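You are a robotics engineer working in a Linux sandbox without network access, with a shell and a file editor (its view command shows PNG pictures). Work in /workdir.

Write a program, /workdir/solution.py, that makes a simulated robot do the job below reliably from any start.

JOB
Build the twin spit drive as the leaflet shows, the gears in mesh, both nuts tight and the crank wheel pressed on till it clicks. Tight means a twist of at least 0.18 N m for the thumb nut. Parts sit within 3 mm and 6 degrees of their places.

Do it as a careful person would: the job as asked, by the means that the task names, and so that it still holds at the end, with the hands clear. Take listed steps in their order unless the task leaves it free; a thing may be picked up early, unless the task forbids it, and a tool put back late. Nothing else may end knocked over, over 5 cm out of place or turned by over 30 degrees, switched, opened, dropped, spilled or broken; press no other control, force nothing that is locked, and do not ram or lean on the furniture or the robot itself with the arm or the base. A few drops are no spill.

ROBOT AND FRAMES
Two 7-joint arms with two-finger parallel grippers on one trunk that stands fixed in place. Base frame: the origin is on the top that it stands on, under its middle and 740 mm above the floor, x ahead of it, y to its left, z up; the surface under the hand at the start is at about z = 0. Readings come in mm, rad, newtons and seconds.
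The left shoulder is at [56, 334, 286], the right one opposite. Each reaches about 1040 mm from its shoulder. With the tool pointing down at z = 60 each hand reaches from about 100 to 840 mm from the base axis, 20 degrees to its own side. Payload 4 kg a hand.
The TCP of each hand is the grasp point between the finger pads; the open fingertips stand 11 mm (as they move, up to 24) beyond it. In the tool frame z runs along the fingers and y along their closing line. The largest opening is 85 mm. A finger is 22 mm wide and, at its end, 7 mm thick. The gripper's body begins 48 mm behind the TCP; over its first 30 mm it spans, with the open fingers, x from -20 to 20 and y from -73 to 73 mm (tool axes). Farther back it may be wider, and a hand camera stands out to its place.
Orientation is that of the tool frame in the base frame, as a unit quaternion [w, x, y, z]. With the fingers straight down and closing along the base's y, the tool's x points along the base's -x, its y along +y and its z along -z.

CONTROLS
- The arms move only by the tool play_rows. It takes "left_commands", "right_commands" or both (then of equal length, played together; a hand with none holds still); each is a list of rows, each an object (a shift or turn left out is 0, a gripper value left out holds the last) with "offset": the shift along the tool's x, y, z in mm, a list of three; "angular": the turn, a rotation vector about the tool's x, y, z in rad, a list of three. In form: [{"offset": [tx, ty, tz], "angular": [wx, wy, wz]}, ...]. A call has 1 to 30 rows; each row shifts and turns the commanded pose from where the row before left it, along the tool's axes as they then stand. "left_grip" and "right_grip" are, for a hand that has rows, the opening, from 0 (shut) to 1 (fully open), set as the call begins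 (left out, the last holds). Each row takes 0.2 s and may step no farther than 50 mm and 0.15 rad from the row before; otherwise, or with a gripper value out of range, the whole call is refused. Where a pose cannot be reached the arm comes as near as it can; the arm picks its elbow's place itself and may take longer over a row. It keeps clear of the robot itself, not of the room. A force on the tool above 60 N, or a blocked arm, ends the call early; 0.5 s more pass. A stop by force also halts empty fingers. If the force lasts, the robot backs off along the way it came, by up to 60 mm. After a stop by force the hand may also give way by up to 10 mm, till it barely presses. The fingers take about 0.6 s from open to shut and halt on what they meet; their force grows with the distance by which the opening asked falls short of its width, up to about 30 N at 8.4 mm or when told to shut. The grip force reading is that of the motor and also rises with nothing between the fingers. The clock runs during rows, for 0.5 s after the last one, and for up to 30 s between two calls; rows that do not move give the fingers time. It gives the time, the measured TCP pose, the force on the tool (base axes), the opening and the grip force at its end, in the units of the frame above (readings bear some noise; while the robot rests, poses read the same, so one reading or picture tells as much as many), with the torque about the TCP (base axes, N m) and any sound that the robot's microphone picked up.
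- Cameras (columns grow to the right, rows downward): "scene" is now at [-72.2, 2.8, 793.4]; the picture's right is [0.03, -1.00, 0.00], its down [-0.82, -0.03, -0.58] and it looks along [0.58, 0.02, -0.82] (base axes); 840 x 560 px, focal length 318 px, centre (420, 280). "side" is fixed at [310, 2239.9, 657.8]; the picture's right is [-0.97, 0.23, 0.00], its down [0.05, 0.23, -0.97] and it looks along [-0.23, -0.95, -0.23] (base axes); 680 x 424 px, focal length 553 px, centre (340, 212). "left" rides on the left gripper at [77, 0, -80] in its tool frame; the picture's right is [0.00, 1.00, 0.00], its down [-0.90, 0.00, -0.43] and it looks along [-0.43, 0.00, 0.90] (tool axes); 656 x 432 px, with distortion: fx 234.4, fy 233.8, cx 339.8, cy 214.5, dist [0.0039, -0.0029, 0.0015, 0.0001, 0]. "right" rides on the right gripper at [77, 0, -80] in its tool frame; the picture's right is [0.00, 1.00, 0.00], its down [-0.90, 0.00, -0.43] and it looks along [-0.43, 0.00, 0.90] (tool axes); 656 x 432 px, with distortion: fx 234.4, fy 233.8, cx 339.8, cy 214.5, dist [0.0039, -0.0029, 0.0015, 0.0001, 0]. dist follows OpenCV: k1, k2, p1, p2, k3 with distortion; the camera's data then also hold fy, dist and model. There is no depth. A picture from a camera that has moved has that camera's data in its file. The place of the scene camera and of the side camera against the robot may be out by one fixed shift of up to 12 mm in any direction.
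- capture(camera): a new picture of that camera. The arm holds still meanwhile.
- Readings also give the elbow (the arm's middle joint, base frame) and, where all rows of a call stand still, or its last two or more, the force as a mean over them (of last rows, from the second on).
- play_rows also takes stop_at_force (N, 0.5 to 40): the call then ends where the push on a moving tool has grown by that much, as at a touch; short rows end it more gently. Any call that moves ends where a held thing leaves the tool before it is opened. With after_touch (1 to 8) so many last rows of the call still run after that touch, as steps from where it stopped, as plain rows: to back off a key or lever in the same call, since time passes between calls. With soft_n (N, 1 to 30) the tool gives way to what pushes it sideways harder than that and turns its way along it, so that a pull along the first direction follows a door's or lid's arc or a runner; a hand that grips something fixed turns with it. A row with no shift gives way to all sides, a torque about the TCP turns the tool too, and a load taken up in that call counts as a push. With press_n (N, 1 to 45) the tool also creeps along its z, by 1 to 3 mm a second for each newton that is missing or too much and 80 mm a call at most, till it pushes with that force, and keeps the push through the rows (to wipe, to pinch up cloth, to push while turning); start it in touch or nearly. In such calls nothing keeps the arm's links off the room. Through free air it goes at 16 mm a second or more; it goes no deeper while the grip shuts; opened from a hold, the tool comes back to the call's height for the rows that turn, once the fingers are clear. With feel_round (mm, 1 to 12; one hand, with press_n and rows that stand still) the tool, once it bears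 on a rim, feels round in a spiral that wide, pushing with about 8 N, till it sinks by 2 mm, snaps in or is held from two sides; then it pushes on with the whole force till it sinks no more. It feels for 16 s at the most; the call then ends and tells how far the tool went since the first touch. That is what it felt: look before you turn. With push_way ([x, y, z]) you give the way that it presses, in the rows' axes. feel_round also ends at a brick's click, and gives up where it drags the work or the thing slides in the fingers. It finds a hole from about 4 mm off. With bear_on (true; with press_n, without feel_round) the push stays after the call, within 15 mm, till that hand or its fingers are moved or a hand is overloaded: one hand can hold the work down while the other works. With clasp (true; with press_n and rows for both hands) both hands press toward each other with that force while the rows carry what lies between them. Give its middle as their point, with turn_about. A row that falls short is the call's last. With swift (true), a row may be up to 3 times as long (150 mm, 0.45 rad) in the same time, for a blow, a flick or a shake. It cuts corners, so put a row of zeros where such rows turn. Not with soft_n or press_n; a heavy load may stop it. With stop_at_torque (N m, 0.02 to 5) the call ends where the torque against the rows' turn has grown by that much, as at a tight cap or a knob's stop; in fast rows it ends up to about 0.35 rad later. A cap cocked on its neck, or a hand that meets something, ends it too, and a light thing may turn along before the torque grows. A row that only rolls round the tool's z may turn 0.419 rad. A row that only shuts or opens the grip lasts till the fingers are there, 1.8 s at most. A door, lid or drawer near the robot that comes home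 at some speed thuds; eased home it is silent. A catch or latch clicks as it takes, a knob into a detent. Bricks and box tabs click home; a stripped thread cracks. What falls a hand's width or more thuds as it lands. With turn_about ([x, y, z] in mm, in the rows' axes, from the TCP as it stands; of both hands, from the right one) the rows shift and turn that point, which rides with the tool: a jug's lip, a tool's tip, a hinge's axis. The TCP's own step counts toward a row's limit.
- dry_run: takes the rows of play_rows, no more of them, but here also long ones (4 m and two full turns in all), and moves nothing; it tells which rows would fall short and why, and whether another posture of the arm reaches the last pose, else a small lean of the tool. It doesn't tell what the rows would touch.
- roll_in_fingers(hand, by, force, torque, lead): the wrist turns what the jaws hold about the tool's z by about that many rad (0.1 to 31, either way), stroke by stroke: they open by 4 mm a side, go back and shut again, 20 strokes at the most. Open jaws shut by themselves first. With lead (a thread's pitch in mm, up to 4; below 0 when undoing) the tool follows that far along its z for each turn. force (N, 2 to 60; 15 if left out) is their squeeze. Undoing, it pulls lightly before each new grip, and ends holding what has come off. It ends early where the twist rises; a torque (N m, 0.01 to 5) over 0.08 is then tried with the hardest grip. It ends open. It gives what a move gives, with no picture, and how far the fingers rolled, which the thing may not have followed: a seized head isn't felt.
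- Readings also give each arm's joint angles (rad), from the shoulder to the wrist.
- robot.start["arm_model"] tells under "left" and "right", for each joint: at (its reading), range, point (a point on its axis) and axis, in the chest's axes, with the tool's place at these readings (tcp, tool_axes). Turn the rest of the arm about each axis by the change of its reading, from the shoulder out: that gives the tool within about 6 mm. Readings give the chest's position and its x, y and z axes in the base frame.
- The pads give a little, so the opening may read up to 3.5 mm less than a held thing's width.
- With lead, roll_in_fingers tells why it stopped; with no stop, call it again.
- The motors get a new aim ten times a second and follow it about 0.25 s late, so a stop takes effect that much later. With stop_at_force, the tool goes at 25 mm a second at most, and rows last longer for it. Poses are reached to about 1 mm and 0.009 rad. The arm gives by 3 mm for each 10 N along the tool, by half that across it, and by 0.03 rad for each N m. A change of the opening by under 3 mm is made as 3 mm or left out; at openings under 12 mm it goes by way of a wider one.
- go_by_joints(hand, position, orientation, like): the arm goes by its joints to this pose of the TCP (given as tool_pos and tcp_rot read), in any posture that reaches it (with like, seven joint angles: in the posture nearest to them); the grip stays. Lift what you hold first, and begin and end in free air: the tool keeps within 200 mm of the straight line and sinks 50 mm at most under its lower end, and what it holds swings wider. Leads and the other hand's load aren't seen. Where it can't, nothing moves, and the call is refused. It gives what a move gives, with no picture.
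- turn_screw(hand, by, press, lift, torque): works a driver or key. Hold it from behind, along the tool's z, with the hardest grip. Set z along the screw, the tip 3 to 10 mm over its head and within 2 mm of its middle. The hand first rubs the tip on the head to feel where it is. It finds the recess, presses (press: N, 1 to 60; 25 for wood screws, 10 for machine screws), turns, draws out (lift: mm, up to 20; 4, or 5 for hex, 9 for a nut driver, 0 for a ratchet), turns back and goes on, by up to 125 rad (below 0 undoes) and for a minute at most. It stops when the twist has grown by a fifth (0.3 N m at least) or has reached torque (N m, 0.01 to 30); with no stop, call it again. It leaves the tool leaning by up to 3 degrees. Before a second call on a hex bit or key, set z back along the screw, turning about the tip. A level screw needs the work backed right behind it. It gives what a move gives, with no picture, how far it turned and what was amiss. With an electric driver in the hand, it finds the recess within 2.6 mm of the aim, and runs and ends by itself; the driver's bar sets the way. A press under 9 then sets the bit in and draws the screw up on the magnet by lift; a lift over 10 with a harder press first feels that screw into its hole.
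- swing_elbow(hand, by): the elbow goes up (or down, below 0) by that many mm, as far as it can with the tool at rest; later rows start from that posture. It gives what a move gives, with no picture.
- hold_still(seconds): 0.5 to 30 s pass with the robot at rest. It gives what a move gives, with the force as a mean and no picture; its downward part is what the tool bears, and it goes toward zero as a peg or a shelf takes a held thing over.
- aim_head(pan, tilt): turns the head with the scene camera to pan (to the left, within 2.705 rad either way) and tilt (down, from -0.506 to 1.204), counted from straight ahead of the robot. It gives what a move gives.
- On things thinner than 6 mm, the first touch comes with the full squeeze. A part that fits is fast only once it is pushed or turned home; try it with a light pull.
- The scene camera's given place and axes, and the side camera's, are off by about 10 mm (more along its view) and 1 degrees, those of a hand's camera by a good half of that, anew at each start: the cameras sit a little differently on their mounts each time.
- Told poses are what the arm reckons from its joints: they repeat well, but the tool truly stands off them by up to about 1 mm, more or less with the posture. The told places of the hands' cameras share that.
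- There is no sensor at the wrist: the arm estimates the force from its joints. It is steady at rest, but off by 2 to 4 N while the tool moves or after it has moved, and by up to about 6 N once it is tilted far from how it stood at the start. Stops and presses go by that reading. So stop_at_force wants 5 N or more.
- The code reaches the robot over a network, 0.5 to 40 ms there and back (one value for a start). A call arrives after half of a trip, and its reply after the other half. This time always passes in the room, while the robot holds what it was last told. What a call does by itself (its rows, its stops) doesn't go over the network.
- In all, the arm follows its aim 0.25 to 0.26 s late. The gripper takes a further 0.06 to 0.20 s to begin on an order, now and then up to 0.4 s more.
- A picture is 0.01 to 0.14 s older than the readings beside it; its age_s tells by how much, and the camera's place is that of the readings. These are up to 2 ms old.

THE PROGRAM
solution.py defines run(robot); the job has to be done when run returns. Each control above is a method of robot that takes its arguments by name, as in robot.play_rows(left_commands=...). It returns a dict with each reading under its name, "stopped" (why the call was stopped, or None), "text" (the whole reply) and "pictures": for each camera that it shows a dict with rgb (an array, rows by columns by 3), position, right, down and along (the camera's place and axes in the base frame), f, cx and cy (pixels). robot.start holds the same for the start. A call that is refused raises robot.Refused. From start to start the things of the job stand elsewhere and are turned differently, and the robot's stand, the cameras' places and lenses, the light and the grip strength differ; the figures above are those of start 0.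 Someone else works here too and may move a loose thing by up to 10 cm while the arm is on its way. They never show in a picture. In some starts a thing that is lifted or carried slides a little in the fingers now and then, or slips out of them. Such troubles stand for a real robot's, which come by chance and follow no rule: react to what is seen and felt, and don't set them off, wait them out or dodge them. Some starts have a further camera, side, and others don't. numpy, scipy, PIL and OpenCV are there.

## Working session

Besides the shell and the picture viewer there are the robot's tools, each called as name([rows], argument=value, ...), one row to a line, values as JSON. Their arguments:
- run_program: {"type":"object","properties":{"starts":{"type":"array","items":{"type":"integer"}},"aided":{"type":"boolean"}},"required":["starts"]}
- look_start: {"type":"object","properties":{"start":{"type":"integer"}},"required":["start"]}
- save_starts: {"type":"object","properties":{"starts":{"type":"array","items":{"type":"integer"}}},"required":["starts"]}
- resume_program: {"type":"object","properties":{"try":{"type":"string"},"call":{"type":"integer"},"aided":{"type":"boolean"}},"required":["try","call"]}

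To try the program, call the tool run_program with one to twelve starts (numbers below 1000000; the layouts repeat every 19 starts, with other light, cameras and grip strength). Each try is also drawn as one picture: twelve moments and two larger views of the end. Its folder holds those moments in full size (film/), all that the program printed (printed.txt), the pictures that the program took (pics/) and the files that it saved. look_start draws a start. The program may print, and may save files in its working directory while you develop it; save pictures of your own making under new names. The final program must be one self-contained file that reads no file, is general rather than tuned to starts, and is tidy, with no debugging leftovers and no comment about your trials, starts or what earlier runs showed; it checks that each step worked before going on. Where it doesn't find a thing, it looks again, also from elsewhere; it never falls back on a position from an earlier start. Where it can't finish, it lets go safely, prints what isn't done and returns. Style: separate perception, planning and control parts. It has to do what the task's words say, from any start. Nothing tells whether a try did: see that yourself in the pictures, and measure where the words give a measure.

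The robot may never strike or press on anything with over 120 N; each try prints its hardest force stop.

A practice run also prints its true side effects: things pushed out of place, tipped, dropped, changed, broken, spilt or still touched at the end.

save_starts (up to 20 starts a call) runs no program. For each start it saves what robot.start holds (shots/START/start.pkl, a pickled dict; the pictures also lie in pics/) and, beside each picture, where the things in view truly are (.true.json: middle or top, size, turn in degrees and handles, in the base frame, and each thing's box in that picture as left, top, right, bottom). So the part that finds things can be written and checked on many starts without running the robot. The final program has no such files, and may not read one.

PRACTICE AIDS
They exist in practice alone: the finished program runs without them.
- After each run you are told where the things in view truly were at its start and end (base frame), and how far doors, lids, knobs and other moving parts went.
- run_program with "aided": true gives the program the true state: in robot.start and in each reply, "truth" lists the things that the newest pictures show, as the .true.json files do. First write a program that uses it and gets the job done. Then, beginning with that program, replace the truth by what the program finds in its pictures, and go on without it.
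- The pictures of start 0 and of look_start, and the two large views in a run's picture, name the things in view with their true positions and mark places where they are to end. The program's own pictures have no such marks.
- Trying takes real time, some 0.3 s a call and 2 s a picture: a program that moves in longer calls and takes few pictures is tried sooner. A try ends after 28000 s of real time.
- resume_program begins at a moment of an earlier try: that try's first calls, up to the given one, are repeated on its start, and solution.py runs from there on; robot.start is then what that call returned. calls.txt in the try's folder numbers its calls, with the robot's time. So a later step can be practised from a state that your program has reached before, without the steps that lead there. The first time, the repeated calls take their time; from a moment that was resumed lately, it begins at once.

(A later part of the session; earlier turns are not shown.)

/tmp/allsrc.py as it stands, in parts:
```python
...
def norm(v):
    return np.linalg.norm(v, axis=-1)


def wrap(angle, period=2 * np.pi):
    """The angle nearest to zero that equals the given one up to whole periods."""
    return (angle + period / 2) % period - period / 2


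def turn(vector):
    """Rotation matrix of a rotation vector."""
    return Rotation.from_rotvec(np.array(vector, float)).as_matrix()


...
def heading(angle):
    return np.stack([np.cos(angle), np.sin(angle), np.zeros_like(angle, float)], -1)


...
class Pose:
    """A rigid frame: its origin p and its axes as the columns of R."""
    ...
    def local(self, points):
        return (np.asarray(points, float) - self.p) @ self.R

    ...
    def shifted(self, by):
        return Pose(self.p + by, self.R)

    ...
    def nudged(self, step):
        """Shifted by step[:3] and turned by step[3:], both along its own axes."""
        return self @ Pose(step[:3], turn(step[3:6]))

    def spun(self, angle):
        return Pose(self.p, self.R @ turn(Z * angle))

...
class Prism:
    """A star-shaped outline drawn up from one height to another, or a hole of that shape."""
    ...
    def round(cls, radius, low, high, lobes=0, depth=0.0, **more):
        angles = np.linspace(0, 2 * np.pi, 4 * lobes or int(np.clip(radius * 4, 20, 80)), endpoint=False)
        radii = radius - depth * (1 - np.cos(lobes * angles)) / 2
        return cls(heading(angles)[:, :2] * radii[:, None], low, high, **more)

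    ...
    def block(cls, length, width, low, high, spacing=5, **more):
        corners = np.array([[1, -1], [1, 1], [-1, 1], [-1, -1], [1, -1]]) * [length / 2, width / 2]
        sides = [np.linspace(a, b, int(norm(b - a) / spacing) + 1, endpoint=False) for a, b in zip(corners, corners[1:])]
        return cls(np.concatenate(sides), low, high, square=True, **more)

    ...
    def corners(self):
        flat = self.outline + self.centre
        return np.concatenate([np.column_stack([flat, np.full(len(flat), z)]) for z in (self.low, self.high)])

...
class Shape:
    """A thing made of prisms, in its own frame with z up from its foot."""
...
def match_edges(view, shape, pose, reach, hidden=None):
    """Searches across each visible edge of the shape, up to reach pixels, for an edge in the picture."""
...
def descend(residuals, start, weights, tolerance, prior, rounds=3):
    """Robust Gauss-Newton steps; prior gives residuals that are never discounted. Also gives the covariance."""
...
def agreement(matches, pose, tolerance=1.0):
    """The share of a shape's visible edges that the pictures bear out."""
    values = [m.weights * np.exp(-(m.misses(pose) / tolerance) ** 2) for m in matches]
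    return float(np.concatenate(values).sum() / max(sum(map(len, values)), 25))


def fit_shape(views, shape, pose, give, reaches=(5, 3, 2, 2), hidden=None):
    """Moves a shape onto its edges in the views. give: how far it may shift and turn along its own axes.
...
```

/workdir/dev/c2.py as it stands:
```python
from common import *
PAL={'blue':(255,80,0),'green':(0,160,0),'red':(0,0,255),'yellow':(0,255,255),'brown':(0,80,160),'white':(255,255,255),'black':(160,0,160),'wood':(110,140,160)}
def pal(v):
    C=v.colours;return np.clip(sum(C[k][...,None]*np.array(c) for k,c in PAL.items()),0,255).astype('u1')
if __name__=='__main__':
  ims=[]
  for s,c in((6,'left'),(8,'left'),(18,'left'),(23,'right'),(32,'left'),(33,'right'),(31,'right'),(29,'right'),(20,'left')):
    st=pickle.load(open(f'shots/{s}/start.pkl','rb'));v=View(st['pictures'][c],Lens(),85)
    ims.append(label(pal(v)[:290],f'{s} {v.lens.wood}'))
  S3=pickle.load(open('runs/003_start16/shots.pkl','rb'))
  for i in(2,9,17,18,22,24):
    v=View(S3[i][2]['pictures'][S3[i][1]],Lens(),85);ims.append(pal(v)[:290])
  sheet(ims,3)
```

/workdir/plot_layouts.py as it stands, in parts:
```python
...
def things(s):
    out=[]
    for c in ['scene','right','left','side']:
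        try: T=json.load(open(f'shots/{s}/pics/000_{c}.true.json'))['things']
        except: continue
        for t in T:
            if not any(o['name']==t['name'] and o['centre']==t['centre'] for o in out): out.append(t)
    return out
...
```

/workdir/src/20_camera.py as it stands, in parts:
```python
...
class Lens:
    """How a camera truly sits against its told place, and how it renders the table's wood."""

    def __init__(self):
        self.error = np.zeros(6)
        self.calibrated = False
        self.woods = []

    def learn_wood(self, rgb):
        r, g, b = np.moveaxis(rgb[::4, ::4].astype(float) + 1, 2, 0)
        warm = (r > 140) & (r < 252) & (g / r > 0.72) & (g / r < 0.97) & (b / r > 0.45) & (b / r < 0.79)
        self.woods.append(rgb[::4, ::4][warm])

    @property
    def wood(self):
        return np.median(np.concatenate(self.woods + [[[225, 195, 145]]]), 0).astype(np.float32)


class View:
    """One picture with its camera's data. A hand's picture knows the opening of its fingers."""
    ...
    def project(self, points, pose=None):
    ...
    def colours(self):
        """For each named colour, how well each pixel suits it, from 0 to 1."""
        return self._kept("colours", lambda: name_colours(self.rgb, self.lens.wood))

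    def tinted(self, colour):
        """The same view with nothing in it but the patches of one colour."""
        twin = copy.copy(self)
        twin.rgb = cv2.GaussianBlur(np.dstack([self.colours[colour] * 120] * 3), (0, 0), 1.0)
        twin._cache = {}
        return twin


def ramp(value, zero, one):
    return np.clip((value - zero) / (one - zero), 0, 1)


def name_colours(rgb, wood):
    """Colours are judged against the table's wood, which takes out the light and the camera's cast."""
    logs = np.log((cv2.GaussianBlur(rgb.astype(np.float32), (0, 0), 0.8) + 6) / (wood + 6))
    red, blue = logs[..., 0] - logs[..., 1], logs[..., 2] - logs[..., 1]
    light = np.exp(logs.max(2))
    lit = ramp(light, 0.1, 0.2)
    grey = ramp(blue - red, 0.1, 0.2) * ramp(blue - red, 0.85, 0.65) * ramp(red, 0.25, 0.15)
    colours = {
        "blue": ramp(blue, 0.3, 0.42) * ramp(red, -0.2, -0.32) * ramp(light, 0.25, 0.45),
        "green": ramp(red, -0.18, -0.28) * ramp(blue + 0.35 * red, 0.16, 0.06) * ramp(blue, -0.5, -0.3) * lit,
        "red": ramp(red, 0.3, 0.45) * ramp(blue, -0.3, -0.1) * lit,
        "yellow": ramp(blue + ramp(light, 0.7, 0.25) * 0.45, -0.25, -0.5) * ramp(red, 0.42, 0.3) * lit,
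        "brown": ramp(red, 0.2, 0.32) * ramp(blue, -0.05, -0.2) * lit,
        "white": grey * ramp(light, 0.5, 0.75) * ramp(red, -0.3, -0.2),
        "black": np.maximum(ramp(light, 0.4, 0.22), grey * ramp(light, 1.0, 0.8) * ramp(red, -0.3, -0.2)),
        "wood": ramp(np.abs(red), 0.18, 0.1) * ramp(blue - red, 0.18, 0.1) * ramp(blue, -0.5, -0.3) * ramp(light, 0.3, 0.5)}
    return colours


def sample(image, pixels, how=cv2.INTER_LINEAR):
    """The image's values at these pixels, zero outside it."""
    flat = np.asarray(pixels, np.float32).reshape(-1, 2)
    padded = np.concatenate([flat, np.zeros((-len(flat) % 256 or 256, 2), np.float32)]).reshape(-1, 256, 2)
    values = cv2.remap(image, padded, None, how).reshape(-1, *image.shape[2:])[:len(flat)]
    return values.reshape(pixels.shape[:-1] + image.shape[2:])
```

```bash
cd /workdir; python3 - <<'E'
s=open('src/20_camera.py').read()
a=s.index('        warm = (r > 140)');b=s.index('    @property\n    def wood')
s=s[:a]+'''        warm = (r > 150) & (g / r > 0.72) & (g / r < 0.97) & (b / g > 0.55) & (b / g < 0.82)
        if warm.any():
            self.woods.append(rgb[::4, ::4][warm & (g >= np.percentile(g[warm], 40))])

'''+s[b:]
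a=s.index('def name_colours');b=s.index('def sample(')
s=s[:a]+'''def name_colours(rgb, wood):
    """Colours are judged against the table's wood, which takes out the light and the camera's cast."""
    smooth = cv2.GaussianBlur(rgb.astype(np.float32), (0, 0), 0.8)
    logs = np.log((smooth + 6) / (wood + 6))
    glare = ramp(smooth[..., 1], wood[1], 250)
    red = (logs[..., 0] - logs[..., 1]) * (1 - glare)
    blue = logs[..., 2] - logs[..., 1] - 0.08 * glare
    light = np.exp(logs.max(2))
    lit = ramp(light, 0.1, 0.2)
    grey = ramp(blue - 0.3 * red, 0.06, 0.13) * ramp(blue - red, 0.85, 0.65) * ramp(np.abs(red + 0.03), 0.27, 0.18)
    return {
        "blue": ramp(blue, 0.3, 0.42) * ramp(red, -0.2, -0.32) * ramp(light, 0.2, 0.4),
        "green": ramp(red, -0.16, -0.26) * ramp(blue + 0.35 * red, 0.18, 0.08) * ramp(blue, -0.5, -0.3) * lit,
        "red": ramp(red, 0.3, 0.45) * ramp(blue + 0.4 * red, -0.1, 0.1) * lit,
        "yellow": ramp(blue + ramp(light, 0.7, 0.25) * 0.45, -0.25, -0.5) * ramp(red, 0.42, 0.3) * lit,
        "white": grey * ramp(light, 0.45, 0.7),
        "black": np.maximum(ramp(light, 0.36, 0.2), grey * ramp(light, 0.9, 0.7)),
        "wood": (ramp(np.abs(red), 0.2, 0.12) * ramp(blue - 0.3 * red, 0.13, 0.06) * ramp(blue, -0.55, -0.35)
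                 * ramp(light, 0.3, 0.5))}


'''+s[b:]
open('src/20_camera.py','w').write(s)
E
sed -i "s/'brown':(0,80,160),//" dev/c2.py
cat > src/22_things.py <<'E'
# ======================================================================================
# Perception: the things of the job
# ======================================================================================

PLATE_TOP, PIN_TOP, STUD_TOP, BOARD_TOP = 14.4, 36.6, 60.0, 10.0
DRIVE_PIN = (0.0, -4.0)
SPIT_PINS = ((78.6, -4.0), (-78.6, -4.0))
IDLER_PINS = ((39.3, 20.0), (-39.3, 20.0))
STUDS = ((124.0, -4.0), (-124.0, -4.0))


def toothed_disc(count, root, tip):
    flank = np.column_stack([np.linspace(root + 0.6, tip - 0.3, 4), [2.2, 2.15, 1.7, 0.7]])
    gap = root * heading(2 * np.pi / count * np.array([0.4, 0.6]))[:, :2]
    tooth = np.concatenate([flank * [1, -1], [[tip, 0]], flank[::-1], gap])
    outline = [tooth @ turn(Z * 2 * np.pi * k / count)[:2, :2].T for k in range(count)]
    return Prism(np.concatenate(outline), 0.5, 9.3, fine=True)


def bore(radius, height, centre=(0, 0)):
    return Prism.round(radius, 0, height, centre=centre, hole=True)


def post(radius, low, high, centre):
    """A small upright of which only the top shows clearly."""
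    return Prism.round(radius, low, high, centre=centre, ends="high", fine=True)


def unseen(prism):
    prism.ends, prism.fine = "", True
    return prism


@dataclass(eq=False)
class Kind:
    """A kind of thing: its shape, its look, and how the fingers take it."""
    name: str
    shape: Shape
    colours: dict = field(default_factory=dict)     # what each colour within its outline counts for
    count: int = 1
    period: float = 0.0                             # the turn after which it looks the same; 0 if it is round
    width: float = 0.0                              # across the place where it is gripped
    grip_levels: tuple = ()                         # how far down the fingertips may reach on it, best first

    @property
    def height(self):
        return self.shape.corners[:, 2].max()

    @property
    def radius(self):
        return norm(self.shape.corners[:, :2]).max()

    @property
    def body(self):
        """The middle of its widest piece."""
        return Z * (self.shape.solids[0].low + self.shape.solids[0].high) / 2


PLATE_OUTLINE = Shape(Prism.block(289.0, 103.6, 6.0, 13.2, fine=True))
PLATE = Kind("plate", Shape(
    *PLATE_OUTLINE.prisms,
    post(9.0, 13, 14.8, DRIVE_PIN),
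    *[post(2.35, 13, PIN_TOP, pin) for pin in (DRIVE_PIN, *SPIT_PINS, *IDLER_PINS)],
    *[unseen(Prism.round(4.0, 13, PIN_TOP - 4, centre=pin)) for pin in (DRIVE_PIN, *SPIT_PINS, *IDLER_PINS)],
    *[post(3.0, 13, STUD_TOP, stud) for stud in STUDS],
    *[unseen(Prism.round(4.0, 13, STUD_TOP - 1.5, centre=stud)) for stud in STUDS],
    *[post(3.2, 13, 15.0, (x, y)) for x in (-134.3, 134.3) for y in (-42, 42)]))
GEAR_BOARD = Kind("gear board", Shape(
    Prism.block(262, 190, 0, 8.8, fine=True, ends="high"),
    *[post(2.6, 8, 18, peg) for peg in ((-45.5, 49), (45.5, 49), (-92, -50), (0, -50), (92, -50))]))
BRIDGE_BOARD = Kind("bridge board", Shape(
    Prism.block(270, 190, 0, 8.8, fine=True, ends="high"),
    *[post(2.6, 8, 18, peg) for peg in ((-87.3, -5), (-33.3, -5), (-87.3, -56.7), (-33.3, -56.7), (45, -34.3))],
    *[Prism.block(10, 56, 8, 20, spacing=3, centre=(x, 58), fine=True, ends="high") for x in (-101, 101)]))

GOLD = {"yellow": 1, "wood": 0.4, "red": -1, "black": -0.3}
DARK = {"black": 1, "red": -1, "yellow": -0.6, "wood": -0.5, "white": -0.2}
PALE = {"white": 1, "red": -1, "yellow": -1, "wood": 0.3}
DRIVE_GEAR = Kind("drive gear", Shape(
    toothed_disc(16, 23.7, 30.6), Prism.round(11, 9.3, 36.2), Prism.round(5, 36.2, 46.5, ends=""),
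    post(3.4, 46, 49.6, (0, 0))),
    {"red": 1, "yellow": -1, "white": -0.5, "black": -0.2}, 1, np.pi / 8, 22.0, (13, 18, 23))
SPIT_GEAR = Kind("spit gear", Shape(
    toothed_disc(16, 23.7, 30.8), Prism.round(11, 9.3, 39.2), bore(4.25, 40.7)),
    PALE, 2, np.pi / 8, 22.0, (13, 18, 23))
IDLER = Kind("idler gear", Shape(
    toothed_disc(10, 13.3, 20.3), Prism.round(8.6, 9.3, 22.7), bore(4.25, 24.2)),
    GOLD, 2, np.pi / 5, 17.2, (11.8, 14))
SLEEVE = Kind("spacer sleeve", Shape(Prism.round(9, 0, 25.1), bore(5.3, 25.1)), DARK, 2, 0.0, 18.0, (7, 11, 3))
BRIDGE = Kind("bearing bridge", Shape(
    Prism.block(276.6, 42.3, 0, 8, fine=True, ends="high"),
    *[bore(11.85, 8, (x, 0)) for x in (-78.6, 0, 78.6)], *[bore(4.67, 8, (x, 0)) for x in (-124, 124)]),
    PALE, 1, np.pi, 42.3, (-4, -1.5))
NUT = Kind("thumb nut", Shape(Prism.round(13.8, 0, 14), bore(3.95, 14)), GOLD, 2, 0.0, 27.6, (2.5, 5))
CRANK = Kind("crank wheel", Shape(
    Prism.round(25.2, 0, 12.8), bore(5.0, 12.8), Prism.round(5.7, 12.8, 32.5, centre=(15.7, 0))),
    DARK, 1, 2 * np.pi, 50.4, (2.5, 4.5))
BOARD_PARTS = {GEAR_BOARD: (DRIVE_GEAR, SPIT_GEAR, IDLER), BRIDGE_BOARD: (BRIDGE, CRANK, NUT, SLEEVE)}

LEAFLET_SHEET = np.array([[-210, -96.5, 0], [210, -96.5, 0], [210, 38, 265], [-210, 38, 265]])
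OPEN_PADS = Shape(*[Prism.block(22, 7.4, -26, 9.5, spacing=2, centre=(0, y), ends="high") for y in (-46.3, 46.3)])


@dataclass(eq=False)
class Thing:
    kind: Kind
    pose: Pose
    fitted: bool = False

    @property
    def centre(self):
        return self.pose(self.kind.body)

    def distance(self, points):
        return self.kind.shape.distance(self.pose.local(points))


def leaflet_distance(pose, points):
    """A lower bound of the distance from the leaflet and its stand."""
    x, y, z = np.moveaxis(pose.local(points), -1, 0)
    front = np.maximum(0.453 * z - 0.892 * (y + 96.5), np.maximum(z - 265, y - 96.5))
    return np.where(front > 0, np.hypot(front, np.maximum(np.abs(x) - 210, 0)), np.maximum(front, np.abs(x) - 210))


E
cat > src/23_overview.py <<'E'
# ======================================================================================
# Perception: the lay of the table, and the hand cameras' true places
# ======================================================================================

class TopMap:
    """A grid on a level plane, onto which pictures are laid."""

    def __init__(self, low, high, cell, z):
        self.cell = cell
        xs, ys = (np.arange(a, b, cell) for a, b in zip(low, high))
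        self.points = np.stack(np.meshgrid(xs, ys, [z], indexing="ij"), -1)[:, :, 0].astype(float)

    def blend(self, views, paint):
        """The mean of paint(view) over the views, trusting the nearer ones more; 0 where none looks."""
        total, trust = np.zeros(self.points.shape[:2], np.float32), 1e-3
        for view in views:
            pixels = view.project(self.points)
            weight = sample(view.clear, pixels, cv2.INTER_NEAREST) * (400 / norm(self.points - view.pose.p)) ** 3
            total, trust = total + weight * sample(paint(view), pixels), trust + weight
        return (total / trust).astype(np.float32)

    def rectangles(self, inside, outside, size, count):
        """The best places of a rectangle by the mean of one map within it and of another just round it."""
        reach = int(np.hypot(*size) / 2 / self.cell) + 8
        offsets = np.stack(np.meshgrid(*[np.arange(-reach, reach + 1) * self.cell] * 2, indexing="ij"), -1)
        yaws, scores = np.radians(np.arange(0, 180, 4)), []
        for yaw in yaws:
            beyond = (np.abs(offsets @ turn(Z * yaw)[:2, :2]) - np.array(size) / 2).max(-1)
            parts = zip((inside, outside), (beyond < 0, (beyond > 0) & (beyond < 22)), (0.7, 0.3))
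            scores.append(sum(cv2.filter2D(layer, -1, (share * mask / mask.sum()).astype(np.float32),
                                           borderType=cv2.BORDER_CONSTANT) for layer, mask, share in parts))
        best, turned, found = np.max(scores, 0), np.argmax(scores, 0), []
        for _ in range(count):
            at = np.unravel_index(best.argmax(), best.shape)
            found.append((Pose(self.points[at] * [1, 1, 0], turn(Z * yaws[turned[at]])), float(best[at])))
            best[norm(self.points - self.points[at]) < 200] = -1
        return found


def table_map(z):
    return TopMap((-250, -850), (1150, 850), 5, z)


def spot_plate(views):
    """The rough place of the green plate, up to half a turn, or None."""
    grid = table_map(13)
    green, wood, white = (grid.blend(views, lambda v: v.colours[name]) for name in ("green", "wood", "white"))
    pose, score = grid.rectangles(green - wood, wood - green - white, (289, 104), 1)[0]
    return pose if score > 0.45 else None


def spot_boards(views):
    """The rough places of the blue boards, up to half a turn."""
    grid = table_map(9)
    blue, wood = (grid.blend(views, lambda v: v.colours[name]) for name in ("blue", "wood"))
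    return [pose for pose, score in grid.rectangles(blue - wood, wood - blue, (266, 190), 2) if score > 0.3]


def spot_leaflet(views, plate):
    """The leaflet's place by where paper shows and where it ends, or None."""
    across, up = (a.ravel() for a in np.meshgrid(np.linspace(-0.07, 1.07, 25), np.linspace(-0.12, 1.0, 15)))
    corner, right, _, top = LEAFLET_SHEET
    points = corner + across[:, None] * (right - corner) + up[:, None] * (top - corner)
    on_sheet = (across > 0) & (across < 1) & (up > 0)
    points[:, 2] = np.abs(points[:, 2]) * (up > 0)
    layers = []
    for view in views:
        c = view.colours
        paper = cv2.GaussianBlur(c["white"] - np.maximum(c["wood"], c["blue"]), (0, 0), 2) * view.clear
        layers.append((view, np.minimum(paper, 0.5 * np.abs(paper)).astype(np.float32)))

    def score(places):
        x, y, yaw = (a[:, None] for a in places.T)
        flat = np.stack([x + np.cos(yaw) * points[:, 0] - np.sin(yaw) * points[:, 1],
                         y + np.sin(yaw) * points[:, 0] + np.cos(yaw) * points[:, 1], 0 * x + points[:, 2]], -1)
        values = sum(sample(paper, view.project(flat)) * min(1, 600 / norm(view.pose.p - plate.p)) ** 2
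                     for view, paper in layers)
        return values[:, on_sheet].sum(1) - 0.5 * values[:, ~on_sheet].sum(1)

    bearing, far, skew = (a.ravel() for a in np.meshgrid(
        np.radians(np.arange(0, 360, 8)), np.arange(180, 480, 40), np.radians(np.arange(-60, 61, 12))))
    places = np.column_stack([(plate.p + far[:, None] * heading(bearing))[:, :2], bearing - np.pi / 2 + skew])
    steps = np.stack(np.meshgrid(*[[-1, 0, 1]] * 3), -1).reshape(-1, 3)
    for size in (20, 20, 10, 10, 5, 5, 2.5, 2.5):
        best = places[np.argsort(-score(places))[:4]]
        places = np.unique((best[:, None] + steps * [size, size, size / 200]).reshape(-1, 3), axis=0)
    scores = score(places)
    x, y, yaw = places[scores.argmax()]
    return Pose([x, y, 0], turn(Z * yaw)) if scores.max() > 0.2 * on_sheet.sum() else None


def better_half_turn(views, shape, pose, give, **more):
    return max((fit_shape(views, shape, pose.spun(a), give, **more) for a in (0, np.pi)), key=lambda fit: fit[1])


def calibrate(views, plate):
    """Finds how a hand's camera truly sits from its views of the bare plate and of its own open fingers.
    Returns the plate's pose and how well the views bear it out."""
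    lens, spread = views[0].lens, np.array([30, 30, 0.2, 10, 10, 15, 0.02, 0.02, 0.02])
    stages = [(True, 24), (True, 16), (True, 10), (True, 6), (True, 4), (False, 4), (False, 3), (False, 2), (False, 2)]
    greens, shape = [v.tinted("green") for v in views], PLATE_OUTLINE
    for by_colour, reach in stages:
        if not by_colour and shape is PLATE_OUTLINE:
            shape = PLATE.shape
            plate, _ = better_half_turn(views, shape, plate, [1, 1, 0, 0, 0, 0.01], reaches=(3, 2))
        matches = [match_edges(v, shape, plate, reach) for v in (greens if by_colour else views)]
        pads = [match_edges(v.without_fingers(), OPEN_PADS, v.tool, reach) for v in views if not by_colour]

        def misses(x):
            moved = plate.shifted([x[0], x[1], 0]).spun(x[2])
            return np.concatenate([m.misses(moved, m.view.told.nudged(x[3:])) for m in matches]
                                  + [m.misses(m.view.tool, m.view.told.nudged(x[3:])) for m in pads])

        weights = np.concatenate([m.weights for m in matches + pads])
        x, _ = descend(misses, np.r_[0, 0, 0, lens.error], weights, 0.5 * reach, lambda x: x / spread)
        plate, lens.error = plate.shifted([x[0], x[1], 0]).spun(x[2]), x[3:]
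    return plate, agreement(matches, plate)


E
python3 - <<'E'
s=open('/workdir/src/20_camera.py').read()
s=s.replace('''    def tinted(self, colour):''','''    def without_fingers(self):
        """The same view with the fingers treated as part of the scene."""
        twin = copy.copy(self)
        twin.opening, twin._cache = None, {"slopes": self.slopes}
        return twin

    def tinted(self, colour):''')
open('/workdir/src/20_camera.py','w').write(s)
E
cat > dev/t1.py <<'E'
from common import *
from plot_layouts import things
for s in range(38):
    st=pickle.load(open(f'shots/{s}/start.pkl','rb'));t0=time.time()
    V=[View(st['pictures'][c],Lens(),None if c=='scene' else 85) for c in('scene','left','right')]
    T={t['name']:t for t in things(s%19)};P=lambda t:Pose([*t['centre'][:2],0],turn(Z*np.radians(t['yaw'])))
    def err(p,n,per=np.pi):
        if p is None: return 'NONE'
        if n not in T: return '?'
        return f'{norm(p.p-P(T[n]).p):4.0f} {np.degrees(wrap(p.yaw-P(T[n]).yaw,per)):4.0f}'
    pl=spot_plate(V);B=spot_boards(V);lf=spot_leaflet(V,pl)
    print(s,err(pl,'spit drive plate'),'|',[min(err(b,'gear board'),err(b,'bridge board')) for b in B],'|',err(lf,'spit drive leaflet',2*np.pi),round(time.time()-t0,1))
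E
python3 dev/t1.py
```

```text
0    9   -1 | ['  10    1', '   5   -2'] |    6    0 1.4
1    5    2 | ['  13    4', '   5    0'] |  170   19 1.1
2    2   -1 | ['   2    2', '   1    0'] |   11    1 1.2
3    4   -1 | ['   5    0', ' 625    0'] |    5   -0 1.1
4   11   -1 | ['   8    1', '  11    1'] | NONE 1.2
5    3    1 | ['   9    0', '  21    0'] |   32    0 1.1
6    6    0 | ['   9    0', '   0    2'] |   10    1 1.2
7    6    1 | ['   9    1', '   6   -1'] | NONE 1.1
8   12    0 | ['  10    2', '   9    1'] | NONE 1.3
9    4    1 | ['  12   -1', '   3    1'] |    6   -1 1.2
10    7   -2 | ['   9    1', '   7   -1'] |    4    0 1.3
11    9    0 | [' 623    0', '  28    0'] |    2   -0 1.2
12    4   -2 | ['   5   -1', '   8   -2'] |    1    0 1.4
13    9    1 | ['?', '?'] |    6    2 1.2
14    4   -1 | ['   5    1', '   3    2'] |   20   -1 1.3
15    1    1 | ['   1   -1', '   3    0'] | NONE 1.2
16   13    0 | ['  18    0', '   5    1'] | NONE 1.3
17    6    1 | [' 656   10', '  35  -90'] | NONE 1.2
18    2    2 | ['   5    0', '   5    3'] | NONE 1.3
19    3   -1 | ['   1    1', '   3   -2'] | NONE 1.1
20    8    2 | ['   9   -4', '  13    0'] |  205   21 1.2
21    9   -1 | ['   8    2', '  14    0'] |   28    4 1.2
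22    4   -1 | ['  23    0', ' 621    0'] |    9    0 1.3
23    0   -1 | ['   3    1', '   3    1'] |    5    0 1.1
24    4    1 | ['   9    0', '  11    0'] |    3   -0 1.2
25    6    0 | ['   9    0', '   5   -2'] |    4   -0 1.1
26    6    1 | ['   3    1', '   1   -1'] | NONE 1.2
27    7    0 | ['   8    2', ' 730  -90'] |  259    2 1.1
28    7    1 | ['   7   -1', '   6    1'] |    2   -1 1.3
29    3    2 | ['   1   -1', '   4    1'] |    5   -0 1.3
30    4    0 | ['   5   -4', ' 630    0'] |    3    1 1.3
31    4    2 | ['   5   -1', '  15   -2'] |    6    1 1.3
32   16   -3 | ['?', '?'] |  202   64 1.4
33    4   -1 | ['   1   -3', '   3    2'] |    8    0 1.2
34    6    1 | ['   6   -1', '   9    0'] |  325   -1 1.4
35    3    0 | ['   6    0', '   5    1'] |    6    0 1.3
36   11    1 | [' 649   10', '  21   -2'] |  203   29 1.3
37    5    2 | ['   4   -1', '   3    0'] | NONE 1.4
```

```bash
cd /workdir; ls; ls src dev runs; wc -l src/*.py
```

```text
dev
pics
plot_layouts.py
runs
shots
solution.py
src
start0
v
dev:
c1.py
c2.py
c3.py
common.py
e1.py
e2.py
e3.py
explib.py
g0.py
k0.py
m1.py
m2.py
m3.py
m4.py
t1.py

runs:
002_start0
003_start16
004_start16

src:
00_head.py
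10_geometry.py
20_camera.py
21_fit.py
22_things.py
23_overview.py
40_kinematics.py
   18 src/00_head.py
  105 src/10_geometry.py
  166 src/20_camera.py
  157 src/21_fit.py
  124 src/22_things.py
  119 src/23_overview.py
   86 src/40_kinematics.py
  775 total
```

```bash
cd /workdir; cat src/00_head.py src/10_geometry.py src/20_camera.py
```

```text
"""Builds the twin spit drive: gears, sleeves, bridge, thumb nuts and crank wheel, in the leaflet's order.

The file has five parts: geometry, perception, planning, control and the job itself.
Lengths are in mm, angles in rad, forces in N; places are in the robot's base frame.
"""
import copy
from dataclasses import dataclass, field

import cv2
import numpy as np
from scipy import ndimage
from scipy.optimize import least_squares
from scipy.spatial.transform import Rotation

HANDS = ("left", "right")
X, Y, Z = np.eye(3)


# ======================================================================================
# Geometry
# ======================================================================================

def unit(v):
    v = np.asarray(v, float)
    return v / np.maximum(np.linalg.norm(v, axis=-1, keepdims=True), 1e-12)


def norm(v):
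    return np.linalg.norm(v, axis=-1)


def wrap(angle, period=2 * np.pi):
    """The angle nearest to zero that equals the given one up to whole periods."""
    return (angle + period / 2) % period - period / 2


def turn(vector):
    """Rotation matrix of a rotation vector."""
    return Rotation.from_rotvec(np.array(vector, float)).as_matrix()


def turn_vector(matrix):
    return Rotation.from_matrix(matrix).as_rotvec()


def turn_onto(a, b):
    """The smallest rotation that takes direction a to direction b."""
    a, b = unit(a), unit(b)
    axis = np.cross(a, b)
    if norm(axis) < 1e-9:
        return np.eye(3) if a @ b > 0 else turn(np.pi * unit(np.cross(a, [0.6, 0.8, 0.01])))
    return turn(unit(axis) * np.arctan2(norm(axis), a @ b))


def heading(angle):
    return np.stack([np.cos(angle), np.sin(angle), np.zeros_like(angle, float)], -1)


def azimuth(v):
    return np.arctan2(v[..., 1], v[..., 0])


class Pose:
    """A rigid frame: its origin p and its axes as the columns of R."""

    def __init__(self, p=(0.0, 0.0, 0.0), R=None):
        self.p = np.array(p, float)
        self.R = np.eye(3) if R is None else np.array(R, float)

    def __matmul__(self, other):
        return Pose(self(other.p), self.R @ other.R)

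    def __call__(self, points):
        return np.asarray(points, float) @ self.R.T + self.p

    def local(self, points):
        return (np.asarray(points, float) - self.p) @ self.R

    def inverse(self):
        return Pose(-self.p @ self.R, self.R.T)

    def shifted(self, by):
        return Pose(self.p + by, self.R)

    def raised(self, by):
        return self.shifted(Z * by)

    def at_height(self, z):
        return self.raised(z - self.p[2])

    def nudged(self, step):
        """Shifted by step[:3] and turned by step[3:], both along its own axes."""
        return self @ Pose(step[:3], turn(step[3:6]))

    def spun(self, angle):
        return Pose(self.p, self.R @ turn(Z * angle))

    def towards(self, other, share):
        return Pose(self.p + share * (other.p - self.p), self.R @ turn(share * turn_vector(self.R.T @ other.R)))

    def gap(self, other):
        """Distance and angle to another frame."""
        return norm(other.p - self.p), norm(turn_vector(self.R.T @ other.R))

    @property
    def axis(self):
        return self.R[:, 2]

    @property
    def tilt(self):
        return float(np.arccos(np.clip(self.R[2, 2], -1, 1)))

    @property
    def yaw(self):
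        return float(azimuth(self.R[:, 0]))


def pointing_down(yaw, pitch=0.0):
    """Tool axes for fingers that point down. The camera sits opposite to the yaw's direction;
    a positive pitch leans the hand away from the camera, which lifts the camera."""
    return turn(Z * yaw) @ turn(Y * pitch) @ np.diag([-1.0, 1.0, -1.0])


# ======================================================================================
# Perception: cameras and the fitting of shapes to edges
# ======================================================================================

CAMERA_MOUNT = Pose([77, 0, -80], turn(Y * -0.4451) @ turn(Z * np.pi / 2))


def fingertip(opening):
    """How far the fingertips stand beyond the TCP: they swing on links as they close."""
    return 57.15 * np.sqrt(1 - (opening / 114.3 - 0.103) ** 2) - 32.85


def finger_boxes(opening):
    """Pads, finger links and knuckles as boxes (low corner, high corner) in the tool frame."""
    half, tip = opening / 2, fingertip(opening)
    one = [((-11, half, tip - 38), (11, half + 7.5, tip)),
           ((-8, half + 7, tip - 38), (8, half + 10, tip - 17)),
           ((-14, half + 2, tip - 70), (14, half + 22, tip - 36)),
           ((-20, max(0.0, half - 18), -60), (20, half + 33, tip - 52))]
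    return one + [((lo[0], -hi[1], lo[2]), (hi[0], -lo[1], hi[2])) for lo, hi in one]


def box_corners(low, high):
    return np.array(np.meshgrid(*zip(low, high)), float).reshape(3, -1).T


class Lens:
    """How a camera truly sits against its told place, and how it renders the table's wood."""

    def __init__(self):
        self.error = np.zeros(6)
        self.calibrated = False
        self.woods = []

    def learn_wood(self, rgb):
        r, g, b = np.moveaxis(rgb[::4, ::4].astype(float) + 1, 2, 0)
        warm = (r > 150) & (g / r > 0.72) & (g / r < 0.97) & (b / g > 0.55) & (b / g < 0.82)
        if warm.any():
            self.woods.append(rgb[::4, ::4][warm & (g >= np.percentile(g[warm], 40))])

    @property
    def wood(self):
        return np.median(np.concatenate(self.woods + [[[225, 195, 145]]]), 0).astype(np.float32)


class View:
    """One picture with its camera's data. A hand's picture knows the opening of its fingers."""

    def __init__(self, picture, lens, opening=None):
        self.rgb = np.ascontiguousarray(picture["rgb"])
        self.told = Pose(picture["position"], np.column_stack([picture[k] for k in ("right", "down", "along")]))
        self.focal = np.array([picture["f"], picture.get("fy", picture["f"])])
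        self.middle = np.array([picture["cx"], picture["cy"]])
        self.dist = np.array(picture.get("dist", np.zeros(5)), float)
        self.lens, self.opening = lens, opening
        self._cache = {}
        if len(lens.woods) < 5:
            lens.learn_wood(self.rgb)

    def _kept(self, key, make):
        if key not in self._cache:
            self._cache[key] = make()
        return self._cache[key]

    @property
    def pose(self):
        return self._kept(("pose", self.lens.error.tobytes()), lambda: self.told.nudged(self.lens.error))

    @property
    def tool(self):
        return self.told @ CAMERA_MOUNT.inverse()

    def project(self, points, pose=None):
        seen = (pose or self.pose).local(points)
        depth = np.maximum(seen[..., 2], 1.0)
        x, y = np.clip(seen[..., 0] / depth, -3, 3), np.clip(seen[..., 1] / depth, -3, 3)
        k1, k2, p1, p2, k3 = self.dist
        r2 = x * x + y * y
        gain = 1 + r2 * (k1 + r2 * (k2 + r2 * k3))
        bent = [x * gain + 2 * p1 * x * y + p2 * (r2 + 2 * x * x), y * gain + p1 * (r2 + 2 * y * y) + 2 * p2 * x * y]
        return np.where(seen[..., 2:] > 1, np.stack(bent, -1) * self.focal + self.middle, -1e3)

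    def scale(self, point):
        """Pixels for a millimetre at that point."""
        return self.focal[0] / max(self.pose.local(point)[2], 1.0)

    @property
    def clear(self):
        """1 for each pixel that the hand's own fingers do not cover."""
        return self._kept(("clear", self.lens.error.tobytes()), self._find_clear)

    def _find_clear(self):
        covered = np.zeros(self.rgb.shape[:2], np.uint8)
        if self.opening is not None:
            for box in finger_boxes(self.opening) + [((-24, -45, -60), (24, 45, -44))]:
                corners = np.round(self.project(self.tool(box_corners(*box)))).astype(np.int32)
                cv2.fillConvexPoly(covered, cv2.convexHull(corners), 1)
        covered[[0, -1]] = covered[:, [0, -1]] = 1
        width = 5 if self.lens.calibrated else 25
        return 1 - cv2.dilate(covered, np.ones((width, width), np.uint8))

    def shows(self, points):
        return sample(self.clear, self.project(points), cv2.INTER_NEAREST) > 0

    @property
    def slopes(self):
        """Colour gradients along the rows and the columns, raised where the picture is dark."""
        return self._kept("slopes", self._find_slopes)

    def _find_slopes(self):
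        smooth = cv2.GaussianBlur(self.rgb.astype(np.float32), (0, 0), 0.7)
        gain = 10 / np.sqrt(cv2.GaussianBlur(smooth.max(2), (0, 0), 6) + 12)[..., None]
        return [cv2.Scharr(smooth, cv2.CV_32F, *order) / 32 * gain for order in ((1, 0), (0, 1))]

    @property
    def colours(self):
        """For each named colour, how well each pixel suits it, from 0 to 1."""
        return self._kept("colours", lambda: name_colours(self.rgb, self.lens.wood))

    def without_fingers(self):
        """The same view with the fingers treated as part of the scene."""
        twin = copy.copy(self)
        twin.opening, twin._cache = None, {"slopes": self.slopes}
        return twin

    def tinted(self, colour):
        """The same view with nothing in it but the patches of one colour."""
        twin = copy.copy(self)
        twin.rgb = cv2.GaussianBlur(np.dstack([self.colours[colour] * 120] * 3), (0, 0), 1.0)
        twin._cache = {}
        return twin


def ramp(value, zero, one):
    return np.clip((value - zero) / (one - zero), 0, 1)


def name_colours(rgb, wood):
    """Colours are judged against the table's wood, which takes out the light and the camera's cast."""
    smooth = cv2.GaussianBlur(rgb.astype(np.float32), (0, 0), 0.8)
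    logs = np.log((smooth + 6) / (wood + 6))
    glare = ramp(smooth[..., 1], wood[1], 250)
    red = (logs[..., 0] - logs[..., 1]) * (1 - glare)
    blue = logs[..., 2] - logs[..., 1] - 0.08 * glare
    light = np.exp(logs.max(2))
    lit = ramp(light, 0.1, 0.2)
    grey = ramp(blue - 0.3 * red, 0.06, 0.13) * ramp(blue - red, 0.85, 0.65) * ramp(np.abs(red + 0.03), 0.27, 0.18)
    return {
        "blue": ramp(blue, 0.3, 0.42) * ramp(red, -0.2, -0.32) * ramp(light, 0.2, 0.4),
        "green": ramp(red, -0.16, -0.26) * ramp(blue + 0.35 * red, 0.18, 0.08) * ramp(blue, -0.5, -0.3) * lit,
        "red": ramp(red, 0.3, 0.45) * ramp(blue + 0.4 * red, -0.1, 0.1) * lit,
        "yellow": ramp(blue + ramp(light, 0.7, 0.25) * 0.45, -0.25, -0.5) * ramp(red, 0.42, 0.3) * lit,
        "white": grey * ramp(light, 0.45, 0.7),
        "black": np.maximum(ramp(light, 0.36, 0.2), grey * ramp(light, 0.9, 0.7)),
        "wood": (ramp(np.abs(red), 0.2, 0.12) * ramp(blue - 0.3 * red, 0.13, 0.06) * ramp(blue, -0.55, -0.35)
                 * ramp(light, 0.3, 0.5))}


def sample(image, pixels, how=cv2.INTER_LINEAR):
    """The image's values at these pixels, zero outside it."""
    flat = np.asarray(pixels, np.float32).reshape(-1, 2)
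    padded = np.concatenate([flat, np.zeros((-len(flat) % 256 or 256, 2), np.float32)]).reshape(-1, 256, 2)
    values = cv2.remap(image, padded, None, how).reshape(-1, *image.shape[2:])[:len(flat)]
    return values.reshape(pixels.shape[:-1] + image.shape[2:])
```

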